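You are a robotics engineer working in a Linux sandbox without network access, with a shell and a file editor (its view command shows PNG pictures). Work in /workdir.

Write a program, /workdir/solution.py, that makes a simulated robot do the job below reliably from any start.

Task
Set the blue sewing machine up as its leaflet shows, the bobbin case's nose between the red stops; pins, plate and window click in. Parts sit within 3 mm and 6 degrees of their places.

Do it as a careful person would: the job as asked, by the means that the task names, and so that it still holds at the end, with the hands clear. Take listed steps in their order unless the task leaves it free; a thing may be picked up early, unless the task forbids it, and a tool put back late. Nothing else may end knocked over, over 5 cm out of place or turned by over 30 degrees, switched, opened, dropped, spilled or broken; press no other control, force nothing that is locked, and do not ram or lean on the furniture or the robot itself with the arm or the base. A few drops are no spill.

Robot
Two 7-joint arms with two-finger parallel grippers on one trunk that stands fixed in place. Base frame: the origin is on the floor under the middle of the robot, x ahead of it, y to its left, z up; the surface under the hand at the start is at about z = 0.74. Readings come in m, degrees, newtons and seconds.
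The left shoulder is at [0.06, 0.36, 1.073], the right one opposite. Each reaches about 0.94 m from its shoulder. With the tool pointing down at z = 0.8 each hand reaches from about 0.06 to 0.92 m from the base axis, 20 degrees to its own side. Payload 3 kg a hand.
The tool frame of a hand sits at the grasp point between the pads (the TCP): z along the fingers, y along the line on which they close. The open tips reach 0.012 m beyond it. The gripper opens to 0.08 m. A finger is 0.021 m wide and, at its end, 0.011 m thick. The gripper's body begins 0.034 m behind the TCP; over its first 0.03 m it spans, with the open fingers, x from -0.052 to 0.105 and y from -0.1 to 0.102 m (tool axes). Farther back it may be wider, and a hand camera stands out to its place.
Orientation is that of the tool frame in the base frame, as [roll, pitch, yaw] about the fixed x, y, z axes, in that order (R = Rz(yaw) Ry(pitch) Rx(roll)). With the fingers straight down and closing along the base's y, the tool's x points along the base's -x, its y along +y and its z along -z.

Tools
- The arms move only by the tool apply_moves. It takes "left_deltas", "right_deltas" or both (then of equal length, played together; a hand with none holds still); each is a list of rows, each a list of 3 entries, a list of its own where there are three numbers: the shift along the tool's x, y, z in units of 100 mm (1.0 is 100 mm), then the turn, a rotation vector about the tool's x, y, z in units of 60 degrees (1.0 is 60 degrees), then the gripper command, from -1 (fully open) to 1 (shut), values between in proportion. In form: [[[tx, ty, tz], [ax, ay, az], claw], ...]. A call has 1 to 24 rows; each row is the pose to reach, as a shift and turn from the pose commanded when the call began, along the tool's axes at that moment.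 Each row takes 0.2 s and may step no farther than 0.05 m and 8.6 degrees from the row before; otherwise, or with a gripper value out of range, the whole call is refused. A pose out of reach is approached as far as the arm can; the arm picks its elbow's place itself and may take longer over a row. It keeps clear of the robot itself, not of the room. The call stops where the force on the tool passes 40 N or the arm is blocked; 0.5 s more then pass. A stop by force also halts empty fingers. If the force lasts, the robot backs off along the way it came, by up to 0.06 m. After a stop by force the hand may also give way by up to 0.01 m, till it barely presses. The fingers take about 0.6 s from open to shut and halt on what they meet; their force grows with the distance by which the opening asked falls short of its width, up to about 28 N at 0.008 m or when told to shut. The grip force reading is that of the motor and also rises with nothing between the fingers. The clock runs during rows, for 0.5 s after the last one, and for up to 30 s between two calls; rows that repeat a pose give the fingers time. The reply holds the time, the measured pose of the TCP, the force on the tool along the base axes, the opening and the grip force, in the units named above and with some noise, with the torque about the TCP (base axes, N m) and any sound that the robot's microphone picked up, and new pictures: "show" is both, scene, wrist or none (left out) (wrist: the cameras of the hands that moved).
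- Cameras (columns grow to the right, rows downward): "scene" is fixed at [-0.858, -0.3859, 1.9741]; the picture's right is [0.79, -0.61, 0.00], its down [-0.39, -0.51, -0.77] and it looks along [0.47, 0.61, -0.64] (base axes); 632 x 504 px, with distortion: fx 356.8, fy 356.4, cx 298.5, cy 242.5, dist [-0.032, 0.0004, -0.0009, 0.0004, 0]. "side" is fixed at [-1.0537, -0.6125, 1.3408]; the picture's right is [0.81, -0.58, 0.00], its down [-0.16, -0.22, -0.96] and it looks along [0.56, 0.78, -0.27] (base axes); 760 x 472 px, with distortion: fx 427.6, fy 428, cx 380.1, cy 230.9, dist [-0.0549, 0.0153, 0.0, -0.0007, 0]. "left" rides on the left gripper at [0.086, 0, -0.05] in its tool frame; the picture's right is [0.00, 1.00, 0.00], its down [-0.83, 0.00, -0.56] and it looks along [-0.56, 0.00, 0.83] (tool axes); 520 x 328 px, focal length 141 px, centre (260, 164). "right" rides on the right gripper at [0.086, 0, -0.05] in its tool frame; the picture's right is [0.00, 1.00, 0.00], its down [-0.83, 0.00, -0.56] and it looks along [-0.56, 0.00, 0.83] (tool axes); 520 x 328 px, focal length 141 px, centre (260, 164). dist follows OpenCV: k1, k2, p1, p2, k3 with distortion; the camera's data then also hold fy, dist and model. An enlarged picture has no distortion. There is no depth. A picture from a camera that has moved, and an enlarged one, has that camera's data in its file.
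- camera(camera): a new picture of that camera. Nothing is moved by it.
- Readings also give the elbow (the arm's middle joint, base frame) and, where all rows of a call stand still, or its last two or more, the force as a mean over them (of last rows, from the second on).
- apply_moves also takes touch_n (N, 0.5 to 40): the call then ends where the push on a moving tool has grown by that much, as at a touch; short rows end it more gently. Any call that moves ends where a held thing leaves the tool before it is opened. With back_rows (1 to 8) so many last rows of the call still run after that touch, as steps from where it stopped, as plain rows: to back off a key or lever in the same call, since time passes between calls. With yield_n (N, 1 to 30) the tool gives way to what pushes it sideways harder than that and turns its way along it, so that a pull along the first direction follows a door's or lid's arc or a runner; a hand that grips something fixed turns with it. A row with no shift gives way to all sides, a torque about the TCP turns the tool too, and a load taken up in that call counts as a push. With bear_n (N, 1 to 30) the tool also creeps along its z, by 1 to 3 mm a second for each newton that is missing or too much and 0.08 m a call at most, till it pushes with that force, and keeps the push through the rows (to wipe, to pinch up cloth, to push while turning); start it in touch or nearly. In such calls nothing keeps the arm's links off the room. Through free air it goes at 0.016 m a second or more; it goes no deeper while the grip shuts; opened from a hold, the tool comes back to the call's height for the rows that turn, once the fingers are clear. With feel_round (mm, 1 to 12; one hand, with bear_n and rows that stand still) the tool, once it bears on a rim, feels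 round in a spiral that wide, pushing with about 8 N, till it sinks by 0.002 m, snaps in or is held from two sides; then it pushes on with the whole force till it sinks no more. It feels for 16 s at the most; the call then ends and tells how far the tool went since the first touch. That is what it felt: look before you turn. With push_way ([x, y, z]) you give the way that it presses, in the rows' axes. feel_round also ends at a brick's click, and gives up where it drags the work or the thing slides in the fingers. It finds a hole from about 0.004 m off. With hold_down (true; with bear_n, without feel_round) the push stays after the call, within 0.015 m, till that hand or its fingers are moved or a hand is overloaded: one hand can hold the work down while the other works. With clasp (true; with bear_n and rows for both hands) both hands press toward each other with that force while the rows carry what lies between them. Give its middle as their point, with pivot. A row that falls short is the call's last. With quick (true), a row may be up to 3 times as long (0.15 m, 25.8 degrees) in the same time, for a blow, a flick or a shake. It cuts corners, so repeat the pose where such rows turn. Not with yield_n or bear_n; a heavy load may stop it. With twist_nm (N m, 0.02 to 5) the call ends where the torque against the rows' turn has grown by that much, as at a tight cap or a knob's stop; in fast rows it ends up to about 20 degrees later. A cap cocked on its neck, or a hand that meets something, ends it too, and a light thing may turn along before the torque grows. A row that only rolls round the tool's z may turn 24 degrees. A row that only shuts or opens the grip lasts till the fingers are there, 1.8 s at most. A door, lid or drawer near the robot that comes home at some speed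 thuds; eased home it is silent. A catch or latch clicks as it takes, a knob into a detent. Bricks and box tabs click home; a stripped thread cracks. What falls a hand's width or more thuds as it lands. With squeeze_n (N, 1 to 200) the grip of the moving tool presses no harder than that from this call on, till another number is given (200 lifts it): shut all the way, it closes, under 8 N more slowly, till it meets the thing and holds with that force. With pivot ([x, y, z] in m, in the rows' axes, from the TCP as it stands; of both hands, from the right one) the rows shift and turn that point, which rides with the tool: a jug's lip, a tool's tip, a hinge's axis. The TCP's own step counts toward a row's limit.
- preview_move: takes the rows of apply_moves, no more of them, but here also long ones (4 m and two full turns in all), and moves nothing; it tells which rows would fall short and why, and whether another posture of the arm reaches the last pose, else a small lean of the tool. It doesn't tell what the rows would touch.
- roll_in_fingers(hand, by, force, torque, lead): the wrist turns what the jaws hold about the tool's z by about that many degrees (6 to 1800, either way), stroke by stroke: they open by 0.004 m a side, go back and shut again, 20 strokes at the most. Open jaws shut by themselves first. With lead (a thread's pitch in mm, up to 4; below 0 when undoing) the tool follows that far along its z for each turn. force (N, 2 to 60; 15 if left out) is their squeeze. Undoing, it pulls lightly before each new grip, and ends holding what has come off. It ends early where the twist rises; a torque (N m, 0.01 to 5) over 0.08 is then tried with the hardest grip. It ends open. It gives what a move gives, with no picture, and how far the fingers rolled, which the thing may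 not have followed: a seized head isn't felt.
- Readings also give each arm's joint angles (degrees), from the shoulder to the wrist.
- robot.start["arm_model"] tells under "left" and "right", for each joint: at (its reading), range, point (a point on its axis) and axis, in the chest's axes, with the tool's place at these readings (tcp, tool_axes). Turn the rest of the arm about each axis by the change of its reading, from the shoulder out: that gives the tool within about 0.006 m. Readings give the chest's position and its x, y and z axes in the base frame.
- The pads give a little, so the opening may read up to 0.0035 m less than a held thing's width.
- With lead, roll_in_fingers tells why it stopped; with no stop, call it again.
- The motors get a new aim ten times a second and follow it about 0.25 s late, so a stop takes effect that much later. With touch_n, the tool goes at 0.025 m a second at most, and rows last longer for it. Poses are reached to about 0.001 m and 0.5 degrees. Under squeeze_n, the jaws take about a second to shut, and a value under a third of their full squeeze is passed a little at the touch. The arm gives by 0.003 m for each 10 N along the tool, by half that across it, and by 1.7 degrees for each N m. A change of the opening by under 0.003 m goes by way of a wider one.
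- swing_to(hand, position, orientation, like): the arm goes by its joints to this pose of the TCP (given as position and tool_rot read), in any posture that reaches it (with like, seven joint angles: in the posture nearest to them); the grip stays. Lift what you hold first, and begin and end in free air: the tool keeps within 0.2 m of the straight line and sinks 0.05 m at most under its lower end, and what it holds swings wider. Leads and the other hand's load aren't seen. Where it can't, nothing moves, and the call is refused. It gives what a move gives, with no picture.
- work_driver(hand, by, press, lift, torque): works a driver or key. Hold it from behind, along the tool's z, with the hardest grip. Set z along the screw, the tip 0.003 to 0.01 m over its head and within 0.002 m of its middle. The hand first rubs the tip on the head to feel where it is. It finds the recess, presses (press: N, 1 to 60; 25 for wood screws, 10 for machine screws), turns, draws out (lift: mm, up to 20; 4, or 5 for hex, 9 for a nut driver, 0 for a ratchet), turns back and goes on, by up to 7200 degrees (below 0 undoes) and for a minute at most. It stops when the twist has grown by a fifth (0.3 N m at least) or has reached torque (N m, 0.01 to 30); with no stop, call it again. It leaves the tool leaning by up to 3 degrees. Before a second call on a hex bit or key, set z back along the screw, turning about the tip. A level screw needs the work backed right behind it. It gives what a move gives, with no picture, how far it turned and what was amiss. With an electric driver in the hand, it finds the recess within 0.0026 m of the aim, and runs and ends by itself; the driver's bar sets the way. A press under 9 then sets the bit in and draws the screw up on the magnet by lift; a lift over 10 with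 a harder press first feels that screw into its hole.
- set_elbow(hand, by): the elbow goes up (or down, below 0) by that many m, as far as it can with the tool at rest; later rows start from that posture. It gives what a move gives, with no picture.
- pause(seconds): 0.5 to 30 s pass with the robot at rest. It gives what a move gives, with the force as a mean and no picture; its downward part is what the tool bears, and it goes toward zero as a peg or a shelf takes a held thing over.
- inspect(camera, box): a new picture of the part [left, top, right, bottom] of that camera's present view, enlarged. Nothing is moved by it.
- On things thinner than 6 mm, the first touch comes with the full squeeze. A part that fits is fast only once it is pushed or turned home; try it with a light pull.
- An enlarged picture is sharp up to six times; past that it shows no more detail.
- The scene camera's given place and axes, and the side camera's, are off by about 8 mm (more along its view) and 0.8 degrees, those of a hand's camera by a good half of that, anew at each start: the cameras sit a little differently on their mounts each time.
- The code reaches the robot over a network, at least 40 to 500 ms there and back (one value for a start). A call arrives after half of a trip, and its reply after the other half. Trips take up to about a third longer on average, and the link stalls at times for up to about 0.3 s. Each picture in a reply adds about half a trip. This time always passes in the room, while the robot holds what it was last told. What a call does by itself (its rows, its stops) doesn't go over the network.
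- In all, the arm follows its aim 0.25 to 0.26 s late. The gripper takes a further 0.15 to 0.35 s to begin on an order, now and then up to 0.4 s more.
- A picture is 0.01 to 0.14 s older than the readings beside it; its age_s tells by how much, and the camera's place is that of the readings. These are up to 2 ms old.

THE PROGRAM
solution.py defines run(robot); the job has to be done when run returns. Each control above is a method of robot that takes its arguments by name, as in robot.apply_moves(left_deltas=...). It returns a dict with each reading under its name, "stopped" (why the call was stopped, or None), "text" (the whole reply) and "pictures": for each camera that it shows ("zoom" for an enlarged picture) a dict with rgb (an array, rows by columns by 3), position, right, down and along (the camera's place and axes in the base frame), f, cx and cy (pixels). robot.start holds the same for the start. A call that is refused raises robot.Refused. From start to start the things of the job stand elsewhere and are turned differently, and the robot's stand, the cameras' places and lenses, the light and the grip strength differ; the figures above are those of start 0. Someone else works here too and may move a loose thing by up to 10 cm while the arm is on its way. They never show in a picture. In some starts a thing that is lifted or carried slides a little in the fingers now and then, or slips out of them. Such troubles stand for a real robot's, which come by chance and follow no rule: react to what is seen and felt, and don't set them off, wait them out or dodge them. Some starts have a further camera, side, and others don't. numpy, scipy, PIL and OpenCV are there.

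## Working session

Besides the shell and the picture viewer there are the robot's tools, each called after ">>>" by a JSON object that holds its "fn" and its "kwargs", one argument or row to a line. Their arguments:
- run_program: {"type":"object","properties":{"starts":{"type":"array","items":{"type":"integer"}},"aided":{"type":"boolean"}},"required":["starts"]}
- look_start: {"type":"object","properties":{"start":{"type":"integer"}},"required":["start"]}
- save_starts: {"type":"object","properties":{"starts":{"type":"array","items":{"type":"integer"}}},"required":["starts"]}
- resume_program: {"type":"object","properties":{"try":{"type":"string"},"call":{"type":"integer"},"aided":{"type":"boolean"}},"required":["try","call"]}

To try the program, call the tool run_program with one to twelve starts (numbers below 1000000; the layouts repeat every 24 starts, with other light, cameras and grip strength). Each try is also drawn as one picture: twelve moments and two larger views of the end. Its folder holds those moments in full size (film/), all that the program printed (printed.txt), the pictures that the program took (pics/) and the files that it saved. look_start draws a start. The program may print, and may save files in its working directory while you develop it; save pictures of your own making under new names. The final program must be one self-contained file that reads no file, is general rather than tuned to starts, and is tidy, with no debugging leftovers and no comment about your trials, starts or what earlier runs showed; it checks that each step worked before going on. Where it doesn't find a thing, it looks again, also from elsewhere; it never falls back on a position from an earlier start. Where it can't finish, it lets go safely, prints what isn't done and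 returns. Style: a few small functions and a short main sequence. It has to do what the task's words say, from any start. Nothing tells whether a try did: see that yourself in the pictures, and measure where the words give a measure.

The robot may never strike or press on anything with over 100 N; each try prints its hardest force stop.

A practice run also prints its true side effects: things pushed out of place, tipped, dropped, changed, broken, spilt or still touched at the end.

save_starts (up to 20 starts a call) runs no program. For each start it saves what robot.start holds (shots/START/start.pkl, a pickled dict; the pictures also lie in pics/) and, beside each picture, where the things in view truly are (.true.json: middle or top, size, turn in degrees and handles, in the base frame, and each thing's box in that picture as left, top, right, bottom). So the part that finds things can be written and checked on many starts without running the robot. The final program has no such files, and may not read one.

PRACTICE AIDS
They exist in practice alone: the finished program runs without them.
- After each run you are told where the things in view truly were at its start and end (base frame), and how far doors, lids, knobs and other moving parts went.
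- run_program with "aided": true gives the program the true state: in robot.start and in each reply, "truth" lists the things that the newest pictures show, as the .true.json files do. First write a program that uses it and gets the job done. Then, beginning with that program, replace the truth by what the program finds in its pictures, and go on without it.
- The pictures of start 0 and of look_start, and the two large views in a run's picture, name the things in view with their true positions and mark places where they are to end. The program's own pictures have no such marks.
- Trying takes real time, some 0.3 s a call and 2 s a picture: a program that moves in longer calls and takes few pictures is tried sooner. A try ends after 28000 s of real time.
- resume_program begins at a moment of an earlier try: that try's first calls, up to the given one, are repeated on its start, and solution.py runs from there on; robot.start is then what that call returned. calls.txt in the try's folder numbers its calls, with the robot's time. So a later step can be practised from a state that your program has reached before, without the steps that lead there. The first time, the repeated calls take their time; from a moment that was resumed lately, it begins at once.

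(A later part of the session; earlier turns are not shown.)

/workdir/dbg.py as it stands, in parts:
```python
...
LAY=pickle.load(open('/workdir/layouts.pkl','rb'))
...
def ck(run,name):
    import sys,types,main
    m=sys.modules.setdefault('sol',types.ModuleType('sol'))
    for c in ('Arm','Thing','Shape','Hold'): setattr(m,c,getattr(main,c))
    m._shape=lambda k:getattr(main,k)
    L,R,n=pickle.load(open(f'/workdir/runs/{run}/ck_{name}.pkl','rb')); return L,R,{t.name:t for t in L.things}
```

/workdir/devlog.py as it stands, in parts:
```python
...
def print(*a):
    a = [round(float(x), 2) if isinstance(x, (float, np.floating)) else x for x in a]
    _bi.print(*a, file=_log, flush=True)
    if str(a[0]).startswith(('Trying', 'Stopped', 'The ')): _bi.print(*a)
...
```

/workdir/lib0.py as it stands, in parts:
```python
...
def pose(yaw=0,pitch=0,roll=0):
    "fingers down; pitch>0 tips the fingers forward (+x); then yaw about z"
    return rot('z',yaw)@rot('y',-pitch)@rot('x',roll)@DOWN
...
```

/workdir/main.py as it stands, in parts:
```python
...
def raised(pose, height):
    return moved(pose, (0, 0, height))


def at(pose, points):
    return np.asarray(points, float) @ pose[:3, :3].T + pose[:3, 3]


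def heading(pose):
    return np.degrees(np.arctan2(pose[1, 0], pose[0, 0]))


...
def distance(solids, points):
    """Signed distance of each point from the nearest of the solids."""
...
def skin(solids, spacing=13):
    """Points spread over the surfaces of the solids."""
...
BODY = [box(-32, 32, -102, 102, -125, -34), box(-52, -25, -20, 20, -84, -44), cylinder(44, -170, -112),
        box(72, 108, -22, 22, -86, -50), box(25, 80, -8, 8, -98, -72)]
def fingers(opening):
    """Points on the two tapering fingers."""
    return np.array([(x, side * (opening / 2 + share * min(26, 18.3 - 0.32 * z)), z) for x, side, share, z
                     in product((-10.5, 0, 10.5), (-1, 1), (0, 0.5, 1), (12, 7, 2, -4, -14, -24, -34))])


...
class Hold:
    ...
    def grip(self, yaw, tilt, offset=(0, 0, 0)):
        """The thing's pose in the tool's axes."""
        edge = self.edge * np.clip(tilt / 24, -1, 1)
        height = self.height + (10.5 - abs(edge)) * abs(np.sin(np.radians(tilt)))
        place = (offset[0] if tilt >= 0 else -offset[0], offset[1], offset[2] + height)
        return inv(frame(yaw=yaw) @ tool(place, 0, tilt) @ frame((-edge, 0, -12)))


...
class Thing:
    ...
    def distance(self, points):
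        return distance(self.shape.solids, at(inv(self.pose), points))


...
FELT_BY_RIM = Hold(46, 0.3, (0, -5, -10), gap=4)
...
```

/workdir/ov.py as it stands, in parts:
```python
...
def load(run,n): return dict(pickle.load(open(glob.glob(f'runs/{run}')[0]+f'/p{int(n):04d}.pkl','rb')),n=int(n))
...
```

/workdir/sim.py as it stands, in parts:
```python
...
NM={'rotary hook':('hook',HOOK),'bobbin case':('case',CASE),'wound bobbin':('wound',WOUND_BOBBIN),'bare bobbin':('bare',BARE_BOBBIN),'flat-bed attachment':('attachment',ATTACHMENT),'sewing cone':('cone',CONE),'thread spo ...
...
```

```bash
cd /workdir && cat src/g_steps.py src/h_main.py; cat devlog.py d1.py fake.py; cat sm.sh lg.sh ed.py
```

```text
# ---------------------------------------------------------------- the steps

@dataclass
class Step:
    """How one part is fitted."""
    name: str
    side: str
    seat: tuple           # in the machine's axes
    hold: Hold
    entry: float          # how high above the seat the part must come in
    leave: float          # and where the fingers let it go,
    gap: float            # opening this far a side
    ways: tuple = ()      # the ways to hold it there; if none are given, any that have room
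    lean: float = 0       # of the part as it goes in
    shy: float = 0        # how far toward the robot it keeps on the way in
    press: Press = None
    clicks: bool = False


INTO_WELL, CAMERA_UP = ((0, 27, (0, 0, 0)),), (-35, -27, -45)
ON_FELT = MACHINE_TOP + 4
PIN_BY_TOP = Hold(6, 79, (40, 30), gap=8)
PIN_BY_FOOT = Hold(6, 26, (60,), offsets=((5, 0, 0),))
LYING_PIN = Hold(6, 70, (90, -90), offsets=((2.2, 0, 0),), edge=0)
PIN_PRESS = Press(94, tilt=10, sway=(1, 1, 0))
FELT_BY_RIM = Hold(46, 0.3, (0, -5, -10), gap=4)
STEPS = [
    Step("hook", "left", (*WELL, WELL_FLOOR), Hold(42, 4.5, (27,), gap=4), 18, 9.5, 1.5, INTO_WELL,
         shy=1.5, press=Press(10, 14)),
    Step("bobbin case", "left", (*WELL, WELL_FLOOR + 4),
         Hold(30, 4.3, (27,), (0, 15, 30, 330, 345, 150, 165, 180, 195, 210), gap=4, edge=5), 11, 3.2, 2.5, INTO_WELL,
         press=Press(10.6, 8, sway=(2, 2, 12))),
    Step("wound bobbin", "left", (*WELL, WELL_FLOOR + 6.8), Hold(20.4, 3.8, (27,), edge=5), 11, 5.2, 3, INTO_WELL,
         press=Press(11.2)),
    # One finger goes into the plate's hole, the other onto its short edge.
    Step("plate", "left", (*WELL, LEDGE), Hold(25, 0.5, (27,), (0, 180), ((0, 28, 0), (0, -28, 0)), 4), 9, 5.3, 2,
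         ((0, 27, (0, 28, 0)), (0, 27, (0, -28, 0))), press=Press(5, 36, sway=(2.5, 1.5, 0)), clicks=True),
    Step("window", "left", (*WELL, LEDGE + 2.5), Hold(22, 3, (27,), (0, 180), edge=5), 6, 2.5, 4, INTO_WELL,
         press=Press(10, tilt=33), clicks=True),
    # The attachment leans forward, or the hand would meet the machine's arm.
    Step("attachment", "left", (*PEGS, BASE_TOP + 1.7), Hold(42.3, 42.6, (0, 10), (90, 270), ((30, 0, 0), (40, 0, 0))),
         14, 6, 12, ((270, 10, (40, 0, 0)), (270, 0, (30, 0, 0))), lean=10, press=Press(51.9)),
    Step("right pin", "right", (*RIGHT_HOLE, MACHINE_TOP - 18), PIN_BY_FOOT, 21, 3, 6, press=PIN_PRESS, clicks=True),
    Step("left pin", "right", (*LEFT_HOLE, MACHINE_TOP - 18), PIN_BY_FOOT, 21, 3, 6, press=PIN_PRESS, clicks=True),
    Step("left felt", "right", (*LEFT_HOLE, MACHINE_TOP), FELT_BY_RIM, 79, 35, 4),
    Step("right felt", "right", (*RIGHT_HOLE, MACHINE_TOP), FELT_BY_RIM, 79, 35, 4),
    Step("spool", "right", (*RIGHT_HOLE, ON_FELT), Hold(27, 30, CAMERA_UP), 75, 1, 4),
    Step("cone", "right", (*LEFT_HOLE, ON_FELT), Hold(28, 75, CAMERA_UP), 75, 1, 4),
    Step("bare bobbin", "right", (*WINDER, MACHINE_TOP + 2.8), Hold(20.4, 2.4, CAMERA_UP), 19, 1, 4,
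         press=Press(12, 10, yaw=60, sway=(1, 1, 0))),
    Step("spool holder", "right", (*RIGHT_HOLE, ON_FELT + 56.5), Hold(16, 3.9, CAMERA_UP), 18.5, 1, 4)]


def take_pin(arm, pin, hold, there):
    """The other hand takes the pin by its top, and this one takes it over near its foot."""
    by_top = LYING_PIN if is_lying(pin.pose) else PIN_BY_TOP
    if not pick(arm.other, pin, by_top, ways(arm.other, pin, pin.pose, by_top)):
        by_foot = replace(by_top, height=22)
        if not pick(arm, pin, by_foot, ways(arm, pin, pin.pose, by_foot)):
            raise Trouble(f"neither hand can get at the {pin.name}")
        hand_over(arm, PIN_BY_TOP, PIN_BY_TOP.grip(0, 45, (3, 0, 0)))
    hand_over(arm.other, hold, hold.grip(*max(there, key=there.get)))


def bring(arm, part, step, seat):
    """Fetches the part and lets it go at its seat."""
    there = dict.fromkeys(step.ways, 12) or ways(arm, part, raised(seat, step.leave + 8), step.hold,
                                                 step.entry + 10 - step.leave)
    (take_pin if part.shape is PIN else fetch)(arm, part, step.hold, there)
    lower(arm, seat @ frame((-step.lean / 10, 0, 0), pitch=-step.lean), step.entry, step.leave, step.shy)
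    let_go(arm, seat, step.gap, max(step.entry, part.shape.height) - step.hold.height - step.leave + 12)


def is_at(part, seat, within):
    """Whether the part is that near to its seat, and turned like it."""
    period = part.shape.period
    error = (heading(inv(seat) @ part.pose) + period / 2) % period - period / 2 if period else 0
    x, y, z = (part.pose - seat)[:3, 3]
    return max(np.hypot(x, y), abs(z) / 3, abs(error) / 4) < within and not is_lying(part.pose)


def finish(arm, part, step, seat, clicks):
    """Makes sure that the part is home, by pressing on it, by a look or both."""
    if step.press and not (step.clicks and arm.clicks > clicks):
        press(arm, part, seat, step.press, clicks + step.clicks)
    if part.shape is CASE:
        arm.reach(lookout(arm.pose, part))
    if part.shape is CASE or not step.press:
        look_at(arm, part, 5)
        if not is_at(part, seat, 2):
            raise Trouble(f"the {part.name} does not sit right")
    part.pose = seat


# ---------------------------------------------------------------- the main sequence

def set_aside(arm):
    """Sets the held thing down on a free place of the table; a pin is laid down."""
    posture = frame(yaw=heading(arm.held.pose))
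    if arm.held.shape is PIN:
        posture = raised(PIN.postures[1], 14) @ frame(yaw=-bearing(arm.grip))
    for place, yaw in product(islice(free_places(arm.things, arm.held, posture), 8), (0, 45, -45, 90, -90, 180)):
        place = arm.held.shape.turned(place, yaw)
        hand = place @ inv(arm.grip)
        if arm.clearance(hand) > 2 and arm.travel(raised(hand, 25), [hand]):
            return put_down(arm, place)
    raise Trouble(f"there is no place to set the {arm.held.name} down")


def withdraw(arm):
    """Empties the hand and parks it."""
    if arm.held and arm.width < 2:
        arm.held = None
    for _ in range(5):
        if arm.clearance(arm.pose) < 6 and arm.clearance(raised(arm.pose, 20)) >= arm.clearance(arm.pose) - 1:
            arm.touch(raised(arm.pose, 20), 8, 4)
    if arm.held:
        set_aside(arm)
    arm.park()


def carry_out(arm, part, step, seat):
    """Does one step. If something goes wrong, finds the part anew and tries again."""
    clicks, refit = arm.clicks, False
    for _ in range(5):
        try:
            if refit or not is_at(part, seat, 4 if step.press else 2):
                refit = False
                bring(arm, part, step, seat)
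            refit = True
            return finish(arm, part, step, seat, clicks)
        except Trouble as trouble:
            print(f"Trying again: {trouble}.")
            withdraw(arm), withdraw(arm.other)
            find_again(arm, part, seat)
    raise Trouble(f"the {part.name} could not be fitted")


def run(robot):
    things, steps = [], list(STEPS)
    arms = {side: Arm(robot, side, things) for side in ("left", "right")}
    arms["left"].other, arms["right"].other = arms["right"], arms["left"]
    try:
        parts = find_parts(arms["left"], arms["right"])
        for step in STEPS:
            carry_out(arms[step.side], parts[step.name], step, parts["machine"].pose @ frame(step.seat))
            steps.remove(step)
    except Trouble as trouble:
        print(f"Stopped: {trouble}. Not fitted: {', '.join(step.name for step in steps)}.")
    for arm in arms.values():
        try:
            withdraw(arm)
        except Trouble as trouble:
            print(f"The {arm.side} hand stays where it is: {trouble}.")
import pickle as _pk, time as _time, builtins as _bi, traceback as _tb
np.set_printoptions(suppress=True, linewidth=170, precision=2)
_log = open('log.txt', 'w')
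def print(*a):
    a = [round(float(x), 2) if isinstance(x, (float, np.floating)) else x for x in a]
    _bi.print(*a, file=_log, flush=True)
    if str(a[0]).startswith(('Trying', 'Stopped', 'The ')): _bi.print(*a)
class Spy:
    "logs every picture with its readings"
    def __init__(s, r, n=0): s.r, s.n, s.start, s.Refused, s.last = r, n, r.start, r.Refused, r.start
    def __getattr__(s, name):
        def call(**kw):
            rep = getattr(s.r, name)(**kw); s.n += 1
            if 'left_position' in rep: s.last = rep
            for k, p in rep.get('pictures', {}).items():
                arm = ARMS.get(kw.get('camera', k))
                extra = dict(mount=arm.mount, things={t.name: t.pose for t in arm.things}, held=arm.held and arm.held.name) if arm else {}
                _pk.dump(dict(p, cam=kw.get('camera', k), rep={a: b for a, b in s.last.items() if a != 'pictures'}, truth=rep.get('truth'), **extra), open(f'p{s.n:04d}.pkl', 'wb'))
                print(f'   [{s.n}] pic')
            note = ' / '.join(l for l in rep['text'].split('\n') if not l.startswith(('clock', 'left_', 'right_', 'chest', 'left joints', 'right joints', 'truth', 'stops so far')))
            if name not in ('inspect', 'camera') and note and not (name == 'preview_move' and 'short' not in note): print(f'   [{s.n}] ' + note.replace('the force on the tool changed by as much as was asked', 'touch').split('; the commanded')[0][:200])
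            return rep
        return call
ARMS = {}
_init = Arm.__init__
def _new(self, robot, side, things): _init(self, robot, side, things); ARMS[side] = self
Arm.__init__ = _new
def dump(name):
    left, right = ARMS['left'], ARMS['right']; robot = left.robot
    left.robot = right.robot = None
    _pk.dump((left, right, robot.n), open(f"ck_{name.replace(' ', '')}.pkl", "wb"))
    left.robot = right.robot = robot
    print(f"== {name}: call {robot.n}, clock {robot.last['clock']:.0f}, cpu {_time.process_time():.0f}")
def restore(path, robot):
    left, right, n = _pk.load(open(path, "rb"))
    robot = Spy(robot, n)
    for arm in left, right: arm.robot = robot; arm.note(robot.start); ARMS[arm.side] = arm
    return left, right, {t.name: t for t in left.things}
import sys as _sys, types as _types
_m = _sys.modules.setdefault('sol', _types.ModuleType('sol'))
for _c in (Arm, Thing, Shape, Hold): _c.__module__ = 'sol'; setattr(_m, _c.__name__, _c)
SHAPES = {k: v for k, v in globals().items() if isinstance(v, Shape)}
Shape.__reduce__ = lambda s: (_shape, ([k for k, v in SHAPES.items() if v is s][0],))
def _shape(k): return SHAPES[k]
_shape.__module__ = 'sol'; _m._shape = _shape
_carry_out, _run = carry_out, run
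def carry_out(arm, part, *a):
    dump(part.name); _carry_out(arm, part, *a)
def run(robot):
    _run(Spy(robot)); dump('end')
def resume(robot, run, name, last=None):
    left, right, T = restore(f"/workdir/runs/{run}/ck_{name.replace(' ', '')}.pkl", robot)
    names = [s.name for s in STEPS]
    try:
        for step in STEPS[names.index(name):names.index(last) + 1 if last else None]:
            carry_out(ARMS[step.side], T[step.name], step, T['machine'].pose @ frame(step.seat))
    except Trouble as trouble: print('Stopped:', trouble)
    withdraw(left); withdraw(right); dump('end')
"planner-only dry runs: fake.py layouts..."
from sim import *
import sys,time
from multiprocessing import Pool
REN={'case':'bobbin case','wound':'wound bobbin','bare':'bare bobbin','holder':'spool holder','felt':'left felt','felt2':'right felt','pin':'left pin','pin2':'right pin','block':'pin block'}
class Bot:
    start=S0
    def preview_move(s,**k): return {'text':''}
    def swing_to(s,**k): return None
LOG=[]; OUT=[]
def play(self,poses,**o):
    for P in poses:
        if self.held:
            M=self.things[0].pose; a=self.pose[:3,3]; LOG.append((norm(P[:3,3]-a),*at(inv(M),(P@self.grip)[:3,3])))
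        self.pose=P
    if self.held: self.held.pose=self.pose@self.grip
    self.width=max(self.opening,self.held.w if self.held else 0)
def close_on(arm,thing,hold,grip): arm.opening=0; thing.w=arm.width=hold.width-1; arm.held,arm.grip=thing,inv(arm.pose)@thing.pose
def finish(arm,part,step,seat,clicks): part.pose=seat
_note=Arm.note
def note(self,r):
    if r is None: self.pose=tool((570,430*self.sign,TABLE+400)); OUT.append('swing')
    else: _note(self,r)
def find_again(arm,thing,seat): raise Trouble('again')
Arm.play=play; Arm.note=note; Arm.is_twisted=lambda s:False
main.close_on=close_on; main.finish=finish; main.look_at=lambda *a:None; main.check_grip=lambda *a:None; main.find_again=find_again
def pr(*a):
    if len(a)>2 and str(a[2])=='way': OUT.append(f'{a[1][0]}{a[3][0]}/{a[3][1]}:{a[4]:.0f}')
    if str(a[0]).startswith('Trying'): OUT.append('!!'+a[0][13:])
main.print=pr
def setup(k):
    L,R,T=world(k); L.other,R.other=R,L; L.robot=R.robot=Bot()
    if 'pin2' not in T:
        T['pin2']=Thing('pin2',PIN,T['pin'].pose@frame((0,-55,0))); L.things.append(T['pin2'])
    for t in L.things: t.name=REN.get(t.name,t.name)
    T={t.name:t for t in L.things}
    L.pose=tool((570,430,1140)); R.pose=tool((570,-430,1140))
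    return L,R,T
def one(k):
    L,R,T=setup(k); lines=[]; t0=time.process_time()
    for st in STEPS:
        LOG.clear(); OUT.clear(); seat=T['machine'].pose@frame(st.seat)
        try: main.carry_out(L if st.side=='left' else R,T[st.name],st,seat)
        except Trouble as e:
            OUT.append('FAIL'); T[st.name].pose=seat
            for a in L,R: a.held=None; a.pose=tool((570,430*a.sign,1140))
        g=np.array(LOG) if LOG else np.zeros((1,4))
        lines.append(f"{st.name[-9:]:9s} len {g[:,0].sum():4.0f} high {g[g[:,3]>130,0].sum():4.0f} zmax {g[:,3].max():3.0f} xmin {g[:,1].min():4.0f} "+' '.join(OUT))
    return f'-- {k} cpu {time.process_time()-t0:.0f}\n'+'\n'.join(lines)
if __name__=='__main__':
    with Pool(2) as P:
        for r in P.imap(one,[int(a) for a in sys.argv[1:]]): print(r)
#!/bin/bash
# sm.sh run : one line per step
python3 - "$@" <<'P'
import sys,re,glob
for d in sorted(glob.glob(f'/workdir/runs/{sys.argv[1]}*'),key=lambda d:int(d.split('start')[1])):
    print('--',d.split('/')[-1])
    t=open(d+'/log.txt').read()
    for part in re.split(r'^== ',t,flags=re.M)[1:]:
        L=part.split('\n'); name=L[0].split(':')[0]; call=re.search(r'call (\d+), clock (\d+)',L[0]); o=f'{name[-9:]:9s} {call[1]:>3s} '
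        for l in L[1:]:
            n=[round(float(x),1) for x in re.findall(r'-?\d+\.?\d*',l)]
            if l.startswith('  measure'): o+=f'm{np3(n)} ' if 0 else f'm({n[0]:g},{n[1]:g},{n[2]:g};{n[3]:g};{l.split()[-1]}) '
            elif l.startswith('  held'): o+=f'h({n[1]:g}>{n[2]:g};{n[4]:g},{n[5]:g},{n[6]:g}) '
            elif l.startswith('  lowered'): o+=f'L({n[0]:g},{n[1]:g},{n[2]:g}) '
            elif l.startswith('  pressed'): o+=f'P({n[2]:g}) '
            elif l.startswith('  put down'): o+='PUT '
            elif l.startswith(('Trying','Stopped')): o+='!!'+l.split(': ',1)[1][:60]+' '
            elif l.startswith('spot'): o+='s'+' '.join(l.split()[-4:])+' '
            if 'heard' in l: o+=l.split('heard: ')[1].split(' /')[0].upper()+' '
            if 'N' in l and 'passed' in l: o+='FORCE '
        print(o)
P
#!/bin/bash
# lg.sh run from [to] : part of a log without the noise
awk -v a="== $2" -v b="== ${3:-zzzz}" 'index($0,a)==1{p=1} index($0,b)==1{p=0} p' runs/$1/log.txt | grep -v -E "^ +\[[0-9]+\] (stopped in row [0-9]+ \([a-z]+ hand\): touch)$" | awk '/^ +\[[0-9]+\] pic$/{printf "%s", $1; next} {print}' | cut -c1-${W:-170}
def sub(p,*pairs):
    p='/workdir/'+p; s=open(p).read()
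    for a,b in zip(pairs[::2],pairs[1::2]):
        assert a in s,(p,a); s=s.replace(a,b)
    open(p,'w').write(s)
def redef(p,name,new):
    "replaces a top-level function (or method, if new is indented)"
    import re
    p='/workdir/'+p; s=open(p).read(); ind=re.match(' *',name).group()
    m=re.search(r'^'+ind+r'def '+name.strip()+r'\(.*?(?=\n+'+ind+r'\S|\n+\S|\n*\Z)',s,re.S|re.M); assert m,name
    open(p,'w').write(s[:m.start()]+new.strip('\n')+s[m.end():])
```

```bash
cd /workdir && ./lg.sh 040_start33 "wound" | head -90; ls runs/040_start33 | head -30; cat ov.py sim.py dbg.py peek.py
```

```text
== wound bobbin: call 109, clock 156, cpu 16
  left way (255, 27, (0, 0, 0)) 12.0 (0, 27, (0, 0, 0)) 12
[112]  measure wound bobbin [ 0.16 -0.92  0.  ] -0.0 0.9
  width 19.1
[122]  held 19.1 agree 0.17 0.17 shift 0 [0. 0. 0.] [ 0. -0.  0.]
  lowered [ 0.01 -0.07  6.9 ]
  pressed [ 0.77 -0.86  4.54] 0
  pressed [ 1.27 -0.06  4.04] 0
  pressed [ 0.57 -0.06  3.24] 0
Trying again: the wound bobbin is not home.
[146]  measure wound bobbin 9 9 9 9 0.55
[151]spot wound bobbin 0.5 None
[156]spot wound bobbin 0.5 None
[159]spot wound bobbin 0.5 None
[162]spot wound bobbin 0.5 None
[165]spot wound bobbin 0.5 None
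[168]spot wound bobbin 0.5 None
[171]spot wound bobbin 0.5 None
[174]spot wound bobbin 0.5 None
[177]spot wound bobbin 0.5 None
[182]spot wound bobbin 0.5 None
[185]spot wound bobbin 0.5 None
[188]spot wound bobbin 0.5 None
[191]spot wound bobbin 0.5 None
Trying again: neither hand can get at the wound bobbin.
[196]  measure wound bobbin 9 9 9 9 0.55
[201]spot wound bobbin 0.5 None
[206]spot wound bobbin 0.5 None
[209]spot wound bobbin 0.5 None
[212]spot wound bobbin 0.5 None
[215]spot wound bobbin 0.5 None
[218]spot wound bobbin 0.5 None
[221]spot wound bobbin 0.5 None
[224]spot wound bobbin 0.5 None
[227]spot wound bobbin 0.5 None
[232]spot wound bobbin 0.5 None
[235]spot wound bobbin 0.5 None
[238]spot wound bobbin 0.5 None
[241]spot wound bobbin 0.5 None
  pressed [-0.13 -0.76  3.74] 0
  pressed [ 1.17 -0.36  3.24] 0
  pressed [ 0.97 -0.16  2.44] 0
Trying again: the wound bobbin is not home.
[261]  measure wound bobbin 9 9 9 9 0.55
[266]spot wound bobbin 0.5 None
[271]spot wound bobbin 0.5 None
[274]spot wound bobbin 0.5 None
[277]spot wound bobbin 0.5 None
[280]spot wound bobbin 0.5 None
[283]spot wound bobbin 0.5 None
[286]spot wound bobbin 0.5 None
[289]spot wound bobbin 0.5 None
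[292]spot wound bobbin 0.5 None
[297]spot wound bobbin 0.5 None
[300]spot wound bobbin 0.5 None
[303]spot wound bobbin 0.5 None
[306]spot wound bobbin 0.5 None
Trying again: neither hand can get at the wound bobbin.
[311]  measure wound bobbin 9 9 9 9 0.55
[316]spot wound bobbin 0.5 None
[321]spot wound bobbin 0.5 None
[324]spot wound bobbin 0.5 None
[327]spot wound bobbin 0.5 None
[330]spot wound bobbin 0.5 None
[333]spot wound bobbin 0.5 None
[336]spot wound bobbin 0.5 None
[339]spot wound bobbin 0.5 None
[342]spot wound bobbin 0.5 None
[348]spot wound bobbin 0.5 None
[351]spot wound bobbin 0.5 None
[354]spot wound bobbin 0.5 None
[357]spot wound bobbin 0.5 None
  pressed [0.27 0.84 2.84] 0
  pressed [ 0.27 -0.26  2.74] 0
  pressed [ 0.77 -0.06  2.44] 0
Trying again: the wound bobbin is not home.
[377]  measure wound bobbin 9 9 9 9 0.55
[382]spot wound bobbin 0.5 None
[387]spot wound bobbin 0.5 None
[390]spot wound bobbin 0.5 None
[393]spot wound bobbin 0.5 None
[396]spot wound bobbin 0.5 None
[399]spot wound bobbin 0.5 None
[402]spot wound bobbin 0.5 None
[405]spot wound bobbin 0.5 None
[408]spot wound bobbin 0.5 None
[413]spot wound bobbin 0.5 None
[416]spot wound bobbin 0.5 None
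[419]spot wound bobbin 0.5 (array([ 776., -220.,  740.]), np.False_)
Stopped: the wound bobbin could not be fitted. Not fitted: wound bobbin, plate, window, attachment, right pin, left pin, left felt, right felt, spool, cone, bare bobbin, 
calls.txt
ck_bobbincase.pkl
ck_end.pkl
ck_hook.pkl
ck_woundbobbin.pkl
film
film.png
log.txt
p0002.pkl
p0007.pkl
p0010.pkl
p0013.pkl
p0016.pkl
p0019.pkl
p0024.pkl
p0027.pkl
p0030.pkl
p0033.pkl
p0036.pkl
p0039.pkl
p0042.pkl
p0045.pkl
p0048.pkl
p0051.pkl
p0054.pkl
p0057.pkl
p0066.pkl
p0084.pkl
p0093.pkl
p0109.pkl
"ov.py run:n:thing ... : crops with the noted pose (green) and, for held things, the best fit (magenta)"
import sys
from dbg import *
import main
SH=dict(PARTS,**{'left pin':PIN,'right pin':PIN})
def load(run,n): return dict(pickle.load(open(glob.glob(f'runs/{run}')[0]+f'/p{int(n):04d}.pkl','rb')),n=int(n))
def pads_of(p):
    half=1000*p['rep'][p['cam']+'_gripper_width']/2+.5
    return [Thing("", Shape([box(-9, 9, half, half + 15, -34, 12), box(-9, 9, -half - 15, -half, -34, 12)]), tcp(p))]
def paint(v,items,label,scale=1.0):
    im=np.clip(v.rgb*min(2,150/np.percentile(v.rgb,90)),0,255).astype(np.uint8)[...,::-1]
    im=cv2.resize(im,None,fx=scale,fy=scale,interpolation=cv2.INTER_CUBIC)
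    for (shape,pose,oth),c in zip(items,((0,255,0),(255,0,255),(0,255,255))):
        for u,w in (v.project(at(pose,outline(v,shape,pose,oth)[:,:3]))+.5)*scale-.5:
            if abs(u)<1e4 and abs(w)<1e4: cv2.circle(im,(int(u*16),int(w*16)),12,c,-1,cv2.LINE_AA,4)
    im=im[::-1,::-1]; h,w=im.shape[:2]; im=im[:,int(w*.13):int(w*.87)].copy(); cv2.putText(im,label,(3,14),0,.5,(0,255,255),1); return im
if __name__=='__main__':
    ims=[]
    for a in sys.argv[1:]:
        run,n,*name=a.split(':'); p=load(run.replace('_','_start'),n); v=V(p,p['mount']); name=(name or [p['held']])[0]; items=[]
        if name:
            name=[k for k in SH if k.startswith(name) or k.endswith(name)][0]; sh,pose=SH[name],p['things'][name]
            if pose is None: pass
            elif p['held']==name: o=pads_of(p); items=[(sh,pose,o),(sh,best_fit(v,sh,pose,tcp(p),o),o)]
            else: items=[(sh,pose,())]
        ims.append(cv2.resize(paint(v,items,a),(385,328)))
    tile(ims,min(4,len(ims)))
"offline layouts for the planner"
from dbg import *
import main
S0=pickle.load(open('/workdir/shots/0/start.pkl','rb'))
class Fake: start=S0
NM={'rotary hook':('hook',HOOK),'bobbin case':('case',CASE),'wound bobbin':('wound',WOUND_BOBBIN),'bare bobbin':('bare',BARE_BOBBIN),'flat-bed attachment':('attachment',ATTACHMENT),'sewing cone':('cone',CONE),'thread spool':('spool',SPOOL),'spool holder':('holder',HOLDER),'hook plate':('plate',PLATE),'spool pin':('pin',PIN),'spool felt':('felt',FELT),'bobbin window':('window',WINDOW)}
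def world(k):
    m,th=LAY[k]; M=frame((*np.array(m)*1000,740))
    things=[Thing('machine',MACHINE,M),Thing('leaflet',LEAFLET,M)]; T={t.name:t for t in things}
    for t in th:
        n,s=NM[t['name']]
        if n in T: n+='2'
        c=np.array(t['centre'][:2])*1000; P=frame((*c,t['foot_top_z'][0]*1000),t['yaw']+90)
        if s is CASE: P=P@frame((-5.5,0,0)) 
        T[n]=Thing(n,s,P); things.append(T[n])
    p=T['plate'].pose
    T['tray']=Thing('tray',TRAY,frame(p[:3,3]-(0,0,13)-90*p[:3,1]*np.sign(p[1,1]),heading(p))); things.append(T['tray'])
    a=T['pin'].pose
    T['block']=Thing('block',PIN_BLOCK,a@frame((0,-27.5,-6)) if 'pin2' not in T else frame((a[:3,3]+T['pin2'].pose[:3,3])/2-(0,0,6),heading(a))); things.append(T['block'])
    return Arm(Fake,'left',things),Arm(Fake,'right',things),T
"dev helpers"
import pickle,cv2,numpy as np
from main import *
def metre_mount(f):
    m=np.load(f); return np.r_[m[:3]*1000,np.degrees(m[3:])]
def draw(view,items,scale=2,flip=True,label=None):
    im=np.clip(view.rgb,0,255).astype(np.uint8)[...,::-1]
    im=cv2.resize(im,None,fx=scale,fy=scale,interpolation=cv2.INTER_CUBIC)
    for shape,pose in items:
        e=outline(view,shape,pose)
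        for u,v in (view.project(at(pose,e[:,:3]))+.5)*scale-.5:
            if abs(u)<1e4 and abs(v)<1e4: cv2.circle(im,(int(u*16),int(v*16)),12,(0,255,0),-1,cv2.LINE_AA,4)
    if flip: im=im[::-1,::-1].copy()
    if label: cv2.putText(im,label,(3,14),0,.5,(0,255,255),1)
    return im
def tile(ims,cols,out='v/a.png'):
    ims=list(ims)
    while len(ims)%cols: ims.append(ims[0]*0)
    cv2.imwrite(out,np.vstack([np.hstack(ims[i:i+cols]) for i in range(0,len(ims),cols)]))
def load_pic(run,n):
    import json,glob
    f=glob.glob(f'{run}/pics/{n:03d}_*.json')[0]
    d=json.load(open(f)); d['rgb']=cv2.imread(f[:-5]+'.png')[...,::-1]
    return d
import glob
np.set_printoptions(suppress=True,linewidth=170,precision=2)
LAY=pickle.load(open('/workdir/layouts.pkl','rb'))
def pics(run):
    return [dict(pickle.load(open(f,'rb')),n=int(f[-8:-4])) for f in sorted(glob.glob(run+'/p[0-9]*.pkl'))]
def tcp(p):
    k=p['cam']; r,pp,y=p['rep'][k+'_tool_rot']; return frame(1000*np.array(p['rep'][k+'_position']),y,pp,r)
def V(p,m=np.zeros(6)): return View(p,tcp(p),m)
def state(name):
    import sys,types,main
    m=sys.modules.setdefault('sol',types.ModuleType('sol'))
    for c in ('Arm','Thing','Shape','Hold'): setattr(m,c,getattr(main,c))
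    m._shape=lambda k:getattr(main,k)
    return pickle.load(open(f'/workdir/ck/{name}.pkl','rb'))
def ck(run,name):
    import sys,types,main
    m=sys.modules.setdefault('sol',types.ModuleType('sol'))
    for c in ('Arm','Thing','Shape','Hold'): setattr(m,c,getattr(main,c))
    m._shape=lambda k:getattr(main,k)
    L,R,n=pickle.load(open(f'/workdir/runs/{run}/ck_{name}.pkl','rb')); return L,R,{t.name:t for t in L.things}
def peek(arm, tag, t=None):
    t = t or arm.held; v = arm.look(t.middle, max(32, t.shape.height / 2 + 10)); p = _pk.load(open(f'p{arm.robot.n:04d}.pkl', 'rb'))
    tr = min(p['truth'], key=lambda x: norm(1000 * np.array(x['centre']) - t.middle))
    print('  peek', tag, tr['name'], 1000 * np.array(tr['centre']) - t.middle, 'tilt', tr['tilt'], round(np.degrees(np.arccos(min(1, t.pose[2, 2]))), 1), arm.width)
_close_on, _check = close_on, check_grip
def close_on(arm, *a): _close_on(arm, *a); peek(arm, 'closed')
def check_grip(arm): peek(arm, 'check'); _check(arm)
_let_go = let_go
def let_go(arm, *a): peek(arm, 'letgo'); _let_go(arm, *a)
```

```bash
cd /workdir && ./lg.sh 040_start32 "left felt" "right felt" | head -90; ./lg.sh 040_start33 "hook" "wound"
```

```text
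== left felt: call 322, clock 556, cpu 40
  left way (30, 0, (0, 0, 0)) 5.3 (330, 0, (0, 0, 0)) 6.7
[328]  measure left felt [0.3  0.18 0.  ] 0.0 0.92
  width 44.9
[337]  held 44.9 agree 0.87 0.87 shift 0 [0. 0. 0.] [ 0. -0. -0.]
  put down [ 1.11  0.47 15.2 ]
  right way (330, 0, (0, 0, 0)) 6.7 (0, 0, (0, 0, 0)) 12.0
[346]  measure left felt [0.91 1.63 0.  ] -0.0 0.98
Trying again: the fingers met something above the left felt.
[355]spot left felt 0.96 (array([549.,  62., 740.]), np.False_)
  right way (330, 0, (0, 0, 0)) 6.9 (0, 0, (0, 0, 0)) 12.0
[360]  measure left felt [0.21 0.53 0.  ] 0.0 0.98
Trying again: the fingers met something above the left felt.
[369]spot left felt 0.97 (array([549.,  62., 740.]), np.False_)
  right way (330, 0, (0, 0, 0)) 7.0 (0, 0, (0, 0, 0)) 12.0
[374]  measure left felt [0.2  0.33 0.  ] 0.0 0.98
Trying again: the fingers met something above the left felt.
[383]spot left felt 0.97 (array([549.,  62., 740.]), np.False_)
  right way (330, 0, (0, 0, 0)) 6.9 (0, 0, (0, 0, 0)) 12.0
[388]  measure left felt [-0.07  0.42  0.  ] 0.0 0.98
Trying again: the fingers met something above the left felt.
[397]spot left felt 0.97 (array([550.,  62., 740.]), np.False_)
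  right way (330, 0, (0, 0, 0)) 6.3 (0, 0, (0, 0, 0)) 12.0
[402]  measure left felt [-0.8   0.49  0.  ] 0.0 0.98
  width 45.1
[411]  held 45.1 agree 0.38 0.8 shift 0 [ 1.22 -0.01  0.1 ] [ 0.   -0.53 -0.  ]
  lowered [-0.65  0.09 33.2 ]
[421]  measure left felt [-1.13  0.02  0.  ] -0.0 0.92
== hook: call 54, clock 53, cpu 13
  left way (300, 27, (0, 0, 0)) 12.0 (0, 27, (0, 0, 0)) 12
[57]  measure hook [0.3  0.24 0.  ] -0.0 0.85
  width 40.8
[66]  held 40.3 agree 0.34 0.34 shift 0 [0. 0. 0.] [ 0. -0. -0.]
  lowered [-3.25 -0.44  9.4 ]
  lowered [ 1.45 -0.04 10.1 ]
  pressed [-0.33 -0.86  0.24] 0
== bobbin case: call 81, clock 111, cpu 15
  left way (0, 27, (0, 0, 0)) 12.0 (0, 27, (0, 0, 0)) 12
[84]  measure bobbin case [ 0.01 -0.13  0.  ] 0.0 0.95
  width 28.9
[93]  held 28.9 agree 0.68 0.66 shift 0 [0. 0. 0.] [ 0.  -0.   0.5]
  lowered [-0.41  0.53  3.5 ]
  pressed [ 1.67 -0.36 -0.06] 0
[109]  measure bobbin case [-0.22  1.3   0.  ] 0.0 0.69
```

```bash
cd /workdir && python3 ov.py 040_33:66:hook 040_33:93:case 040_33:109:case 040_33:122:wound 040_33:146:wound 040_33:261:wound 040_32:346:"left felt" 040_32:402:"left felt" 2>&1 | tail -3; sed -n 125,146p runs/040_start33/calls.txt | cut -c1-200; sed -n 344,354p runs/040_start32/calls.txt | cut -c1-250; grep -n -A12 "\[346\]" runs/040_start32/log.txt | cut -c1-200
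```

```text
125 185.9 s apply_moves
126 187.4 s apply_moves
127 188.7 s apply_moves
128 188.8 s preview_move
129 190.4 s apply_moves
130 191.9 s apply_moves
131 193.5 s apply_moves
132 198.8 s apply_moves
133 199.9 s apply_moves
134 200.7 s apply_moves
135 202.7 s apply_moves
136 208.0 s apply_moves
137 209.1 s apply_moves
138 209.9 s apply_moves
139 212.1 s apply_moves
140 213.2 s apply_moves
141 213.7 s preview_move
142 219.2 s apply_moves
143 223.8 s swing_to
144 224.1 s preview_move
145 228.6 s apply_moves
146 228.8 s inspect
344 594.5 s preview_move
345 599.0 s apply_moves
346 599.0 s inspect
347 599.4 s preview_move
348 601.1 s apply_moves
349 603.7 s apply_moves
350 605.4 s apply_moves
351 605.7 s preview_move
352 610.8 s apply_moves
353 610.9 s preview_move
354 613.9 s apply_moves
169:   [346] pic
170-  measure left felt [0.91 1.63 0.  ] -0.0 0.98
171-   [349] stopped in row 9 (right hand): touch
172-Trying again: the fingers met something above the left felt.
173-   [355] pic
174-spot left felt 0.96 (array([549.,  62., 740.]), np.False_)
175-  right way (330, 0, (0, 0, 0)) 6.9 (0, 0, (0, 0, 0)) 12.0
176-   [360] pic
177-  measure left felt [0.21 0.53 0.  ] 0.0 0.98
178-   [363] stopped in row 9 (right hand): touch
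179-Trying again: the fingers met something above the left felt.
180-   [369] pic
181-spot left felt 0.97 (array([549.,  62., 740.]), np.False_)
```

View /workdir/v/a.png

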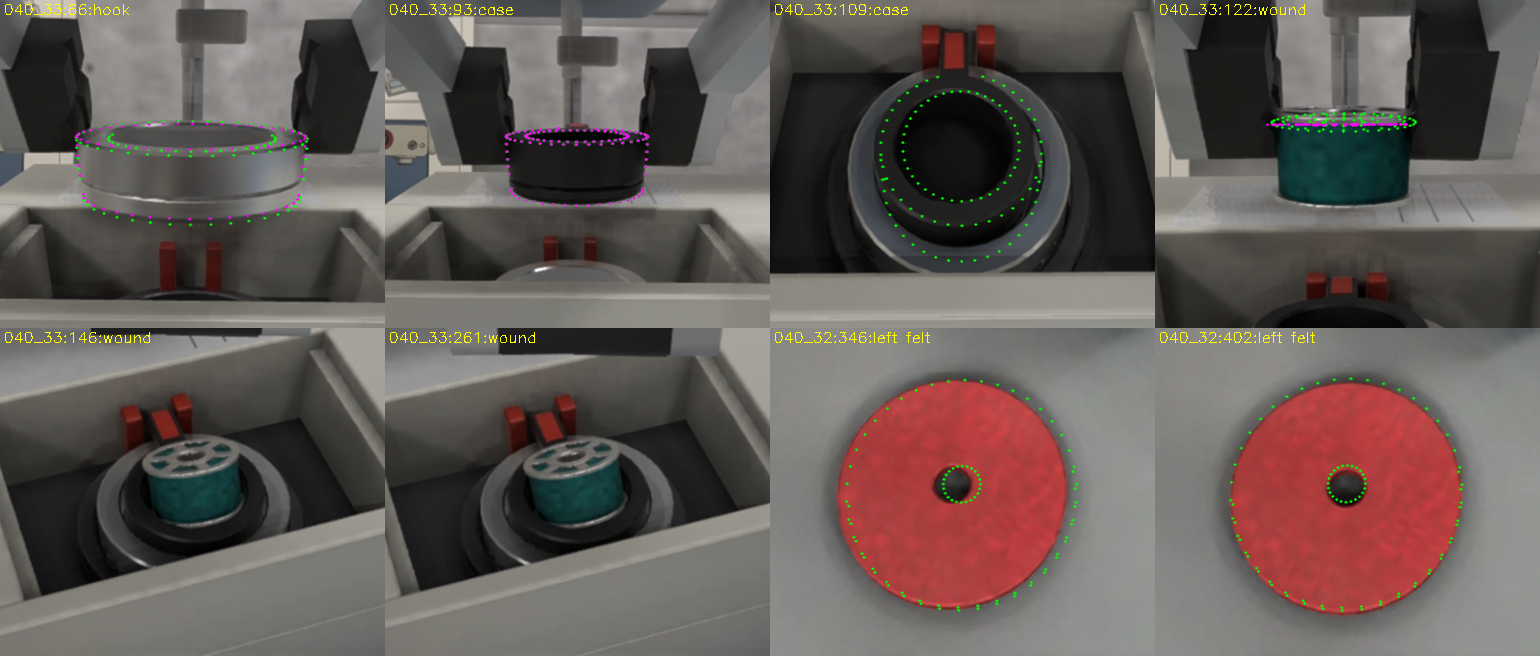

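```bash
cd /workdir && cat > t40.py <<'E'
from ov import *
for run,n,name,way in (('040_start32',346,'left felt',(0,0,(0,0,0))),):
    L,R,T=ck(run,'leftfelt'); p=load(run,n)
    for k,v in p['things'].items(): T[k].pose=v
    M=T['machine'].pose; print(M[:3,3],heading(M))
    t=T[name]; hand=t.pose@inv(FELT_BY_RIM.grip(*way)); print(hand)
    for up in (0,12):
        h=raised(hand,up); P=np.vstack([skin(BODY,4),fingers(54)])
        for o in L.things:
            if o is not t:
                d=o.distance(at(h,P))
                if d.min()<40: print(up,o.name,d.min().round(1),P[d.argmin()],at(inv(M),at(h,P[d.argmin()])))
    print(p['rep'])
E
python3 t40.py; grep -B3 -A3 "met something" runs/039_start10/log.txt | cut -c1-150 | head -20; ./sm.sh 040 | grep -E "wound|d bobbin" | cut -c1-150; ./sm.sh 039 | grep -E "wound|d bobbin" | cut -c1-150;  ./sm.sh 037 | grep -E "wound|d bobbin" | cut -c1-150
```

```text
[ 657.95 -149.85  740.  ] -0.2127646429277092
[[ -0.86   0.5    0.   548.73]
 [  0.5    0.86   0.    60.55]
 [  0.     0.    -1.   752.3 ]
 [  0.     0.     0.     1.  ]]
0 machine 22.9 [-10.5  -34.23  12.  ] [-118.02  175.11    0.3 ]
0 plate 36.8 [-52.   -20.   -58.55] [-74.97 166.68  70.85]
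0 attachment 10.8 [-32.   -39.23 -57.74] [-101.9   160.03   70.04]
0 spool 6.6 [-32.    78.46 -41.91] [-43.06 261.95  54.21]
0 spool holder 15.0 [-10.5  -44.66   2.  ] [-123.24  166.07   10.3 ]
12 machine 22.9 [-10.5  -34.23  12.  ] [-118.02  175.11   12.3 ]
12 plate 36.8 [-52.   -20.   -47.64] [-74.97 166.68  71.94]
12 attachment 10.8 [-32.   -39.23 -45.87] [-101.9   160.03   70.17]
12 spool 6.9 [-32.    78.46 -34.  ] [-43.06 261.95  58.3 ]
12 spool holder 18.7 [-10.5  -41.46  12.  ] [-121.64  168.84   12.3 ]
{'stopped': None, 'text': "clock: 599.0\nleft_position: [0.5682, 0.4304, 1.1419]\nleft_tool_rot: [-180.0, 0.2, 179.7]\nleft_force: [0.1, -0.1, -0.7]\nleft_wrist_torque: [0.0, -0.02, 0.01]\nleft_gripper_width: 0.0561\nleft_grasp_force: 0.0\nleft_joint angles: [-10.5, -8.5, 2.5, 117.8, 0.4, 70.5, -8.5]\nleft_elbow: [0.0944, 0.362, 1.3949]\nright_position: [0.5824, 0.0404, 0.8372]\nright_tool_rot: [-179.8, 0.0, 149.6]\nright_force: [-1.0, -0.3, -0.3]\nright_wrist_torque: [0.01, 0.03, 0.01]\nright_gripper_width: 0.0539\nright_grasp_force: 0.0\nright_joint angles: [27.1, 37.3, 11.3, 101.7, -10.3, 42.2, 74.2]\nright_elbow: [0.2812, -0.2284, 1.2762]\nright joints allow a turn about the tool's z of: [80.0, -310.0]\nchest position: [0.0001, -0.0001, 1.0729]\nchest axes: [[1.0, 0.0001, 0.0], [-0.0001, 1.0, 0.0], [0.0, 0.0, 1.0]]", 'clock': 599.0, 'left_position': [0.5682, 0.4304, 1.1419], 'left_tool_rot': [-180.0, 0.2, 179.7], 'left_force': [0.1, -0.1, -0.7], 'left_wrist_torque': [0.0, -0.02, 0.01], 'left_gripper_width': 0.0561, 'left_grasp_force': 0.0, 'left_joint angles': [-10.5, -8.5, 2.5, 117.8, 0.4, 70.5, -8.5], 'left_elbow': [0.0944, 0.362, 1.3949], 'right_position': [0.5824, 0.0404, 0.8372], 'right_tool_rot': [-179.8, 0.0, 149.6], 'right_force': [-1.0, -0.3, -0.3], 'right_wrist_torque':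 [0.01, 0.03, 0.01], 'right_gripper_width': 0.0539, 'right_grasp_force': 0.0, 'right_joint angles': [27.1, 37.3, 11.3, 101.7, -10.3, 42.2, 74.2], 'right_elbow': [0.2812, -0.2284, 1.2762], "right joints allow a turn about the tool's z of": [80.0, -310.0], 'chest position': [0.0001, -0.0001, 1.0729], 'chest axes': [[1.0, 0.0001, 0.0], [-0.0001, 1.0, 0.0], [0.0, 0.0, 1.0]]}
   [103] pic
  measure bobbin case [ 0.08 -0.38  0.  ] 0.5 0.79
   [106] stopped in row 11 (left hand): touch
Trying again: the fingers met something above the bobbin case.
   [113] pic
spot bobbin case 0.76 (array([618.,  65., 740.]), np.False_)
  left way (0, 0, (0, 0)) 8.2 (0, 0, (0, 0)) 12.0
nd bobbin 129 m(0.1,1.1,0;0;0.9) h(0.4>0.4;0,0,0) L(0.3,-0.9,7.8) L(-9.8,2.2,4.3) P(1.9) P(0.1) 
nd bobbin 109 m(0.2,-0.9,0;-0;0.9) h(0.2>0.2;0,0,0) L(0,-0.1,6.9) P(4.5) P(4) P(3.2) !!the wound bobbin is not home. m(9,9,9;9;0.55) swound bobbin 0.5
nd bobbin 142 m(0.9,1.4,0;0;0.87) h(0.3>0.3;0,0,0) L(0.6,-0.2,4.8) P(0) 
nd bobbin 127 m(0.8,-0.2,0;-0;0.89) h(0.4>0.4;0,0,0) L(0.3,0.8,4.4) P(0) 
nd bobbin 100 m(-0.6,-0.3,0;0;0.86) h(0.3>0.3;0,0,0) L(2,-0.9,8) L(-1.7,-0,3.8) L(-0.6,-0.4,4.9) P(0.1) 
nd bobbin 115 m(-0,-0.2,0;0;0.84) h(0.4>0.4;0,0,0) L(-0.5,0.2,8.3) L(3.1,0.9,4.1) L(0.2,0.3,3.8) P(-0.2) 
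nd bobbin 154 m(-0.5,-0.8,0;0;0.8) L(-0,0.5,4.3) P(-0.1) 
nd bobbin 115 m(-0.4,1.2,0;0;0.82) L(0.4,0.6,4.4) P(-0.6) 
nd bobbin 121 m(-0.2,-0.2,0;0;0.87) L(0,-0.3,4.6) P(-0.1) 
```

```bash
cd /workdir && cat fake.out | grep -E "^--|FAIL" | paste -sd' ' | sed 's/-- /\n/g' | cut -c1-220; python3 - <<'E'
from sim import *
for k in range(24):
    m,th=LAY[k]; m=np.array(m)*1000
    print(k,m.round(),' '.join(f"{NM[t['name']][0][:4]}({t['centre'][0]*1000-m[0]:.0f},{t['centre'][1]*1000-m[1]:.0f})" for t in th if NM[t['name']][0] not in ('felt','window')))
E
```

```text
1 cpu 28 spool     len    0 high    0 zmax   0 xmin    0 !! neither hand can get at the spool. FAIL 
2 cpu 35 
3 cpu 42 
4 cpu 42 spool     len    0 high    0 zmax   0 xmin    0 !! neither hand can get at the spool. FAIL 
5 cpu 39 
6 cpu 36 ttachment len    0 high    0 zmax   0 xmin    0 !! neither hand can get at the attachment. FAIL 
7 cpu 41 
8 cpu 45 
9 cpu 40 
10 cpu 41 
11 cpu 41 
12 cpu 34 bbin case len    0 high    0 zmax   0 xmin    0 !! neither hand can get at the bobbin case. FAIL spool     len    0 high    0 zmax   0 xmin    0 !! neither hand can get at the spool. FAIL 
13 cpu 37 
14 cpu 35 right pin len    0 high    0 zmax   0 xmin    0 !! neither hand can get at the right pin. FAIL 
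15 cpu 32 
16 cpu 31 spool     len    0 high    0 zmax   0 xmin    0 !! neither hand can get at the spool. FAIL 
17 cpu 29 spool     len    0 high    0 zmax   0 xmin    0 !! neither hand can get at the spool. FAIL 
18 cpu 32 spool     len    0 high    0 zmax   0 xmin    0 !! neither hand can get at the spool. FAIL 
19 cpu 30 
20 cpu 38 
21 cpu 33 right pin len    0 high    0 zmax   0 xmin    0 !! neither hand can get at the right pin. FAIL 
22 cpu 33 
23 cpu 28 ttachment len    0 high    0 zmax   0 xmin    0 !! neither hand can get at the attachment. FAIL
0 [ 658. -200.] hook(-94,268) case(-90,371) woun(-97,428) bare(-94,524) atta(154,463) cone(146,598) spoo(54,215) hold(-28,204) plat(32,515) pin(179,302) pin(182,247)
1 [ 658. -300.] hook(-123,250) case(-58,331) woun(-105,461) bare(-85,509) atta(129,510) cone(-104,588) spoo(173,171) hold(-138,404) plat(38,554) pin(114,346) pin(117,291)
2 [ 658. -200.] hook(43,224) case(-101,328) woun(-118,390) bare(-130,459) atta(155,557) cone(-97,598) spoo(-144,191) hold(-37,231) plat(40,532) pin(175,281) pin(161,228)
3 [ 658. -150.] hook(-139,235) case(-81,214) woun(-62,346) bare(-51,400) atta(-123,457) cone(169,541) spoo(20,220) hold(164,349) plat(17,539) pin(127,279) pin(153,231)
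4 [ 658. -200.] hook(-52,227) case(-92,324) woun(-63,406) bare(-91,478) atta(125,510) cone(-96,599) spoo(132,141) hold(-122,391) plat(31,514) pin(133,332) pin(133,277)
5 [ 708. -250.] hook(-76,234) case(-98,370) woun(-119,449) bare(-62,510) atta(151,505) cone(-118,505) spoo(-9,237) hold(-147,118) plat(36,558) pin(128,302) pin(133,248)
6 [ 758. -150.] hook(-80,288) case(-110,365) woun(-135,298) bare(-153,499) atta(147,488) cone(-92,582) spoo(-61,208) hold(-120,203) plat(40,514) pin(136,341) pin(126,287)
7 [ 708. -200.] hook(-89,275) case(-128,374) woun(-50,414) bare(-61,532) atta(135,516) cone(-139,438) spoo(50,205) hold(-89,201) plat(36,520) pin(143,366) pin(121,315)
8 [ 658. -150.] hook(-85,232) case(-22,311) woun(-77,310) bare(-24,438) atta(156,544) cone(-125,425) spoo(-24,251) hold(-141,143) plat(55,515) pin(157,354) pin(148,300)
9 [ 658. -200.] hook(-91,279) case(-95,339) woun(-94,416) bare(-118,459) atta(142,476) cone(-27,613) spoo(-156,170) hold(-63,215) plat(31,488) pin(151,336) pin(170,284)
10 [ 708. -150.] hook(-78,545) case(-96,215) woun(-81,268) bare(-66,398) atta(96,553) cone(-62,616) spoo(-141,291) hold(-158,499) plat(19,545) pin(134,337) pin(127,282)
11 [ 658. -200.] hook(-106,538) case(-37,263) woun(-67,364) bare(-133,399) atta(141,558) cone(162,422) spoo(75,269) hold(-113,312) plat(18,558) pin(160,344) pin(151,290)
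12 [ 708. -200.] hook(-93,259) case(52,232) woun(-63,407) bare(-86,488) atta(146,496) cone(-71,606) spoo(149,105) hold(-128,347) plat(38,519) pin(154,344) pin(144,290)
13 [ 658. -250.] hook(-68,233) case(-101,345) woun(-44,450) bare(-76,539) atta(145,501) cone(-142,471) spoo(-132,225) hold(-160,382) plat(46,465) pin(142,297) pin(146,242)
14 [ 708. -250.] hook(29,224) case(-73,297) woun(-144,315) bare(-28,504) atta(149,515) cone(-59,593) spoo(140,385) hold(-129,385) plat(49,523) pin(187,272)
15 [ 658. -300.] hook(-71,214) case(-93,333) woun(-56,435) bare(-146,510) atta(142,456) cone(-69,558) spoo(77,233) hold(-137,400) plat(52,541) pin(163,336) pin(159,282)
16 [ 658. -250.] hook(-148,278) case(-78,304) woun(-136,346) bare(-90,523) atta(144,451) cone(-61,215) spoo(161,160) hold(-41,431) plat(38,533) pin(134,290) pin(133,235)
17 [ 658. -300.] hook(-44,529) case(9,254) woun(-32,328) bare(-76,400) atta(163,515) cone(-62,611) spoo(149,170) hold(-82,300) plat(59,549) pin(137,330) pin(137,275)
18 [ 658. -250.] hook(-96,248) case(-93,341) woun(-62,428) bare(-54,574) atta(126,532) cone(-122,516) spoo(151,114) hold(-112,426) plat(34,481) pin(117,318) pin(120,263)
19 [ 658. -300.] hook(-51,294) case(-39,370) woun(-37,433) bare(-78,523) atta(128,494) cone(-134,440) spoo(-126,249) hold(-60,207) plat(39,479) pin(119,303) pin(138,251)
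20 [ 658. -200.] hook(-128,450) case(-62,356) woun(-116,384) bare(-42,469) atta(141,512) cone(-61,561) spoo(-73,270) hold(4,250) plat(32,542) pin(130,327) pin(128,272)
21 [ 658. -300.] hook(-65,592) case(-77,304) woun(-108,420) bare(-62,522) atta(129,479) cone(-84,227) spoo(137,351) hold(-56,367) plat(34,537) pin(150,228) pin(171,177)
22 [ 708. -200.] hook(-138,593) case(-99,271) woun(-144,420) bare(-92,460) atta(136,493) cone(-46,588) spoo(-159,187) hold(-55,373) plat(44,484) pin(158,297) pin(143,244)
23 [ 758. -200.] hook(-131,460) case(-128,219) woun(-146,394) bare(-97,397) atta(146,523) cone(-146,608) spoo(-96,349) hold(-40,222) plat(8,545) pin(147,323) pin(122,274)
```

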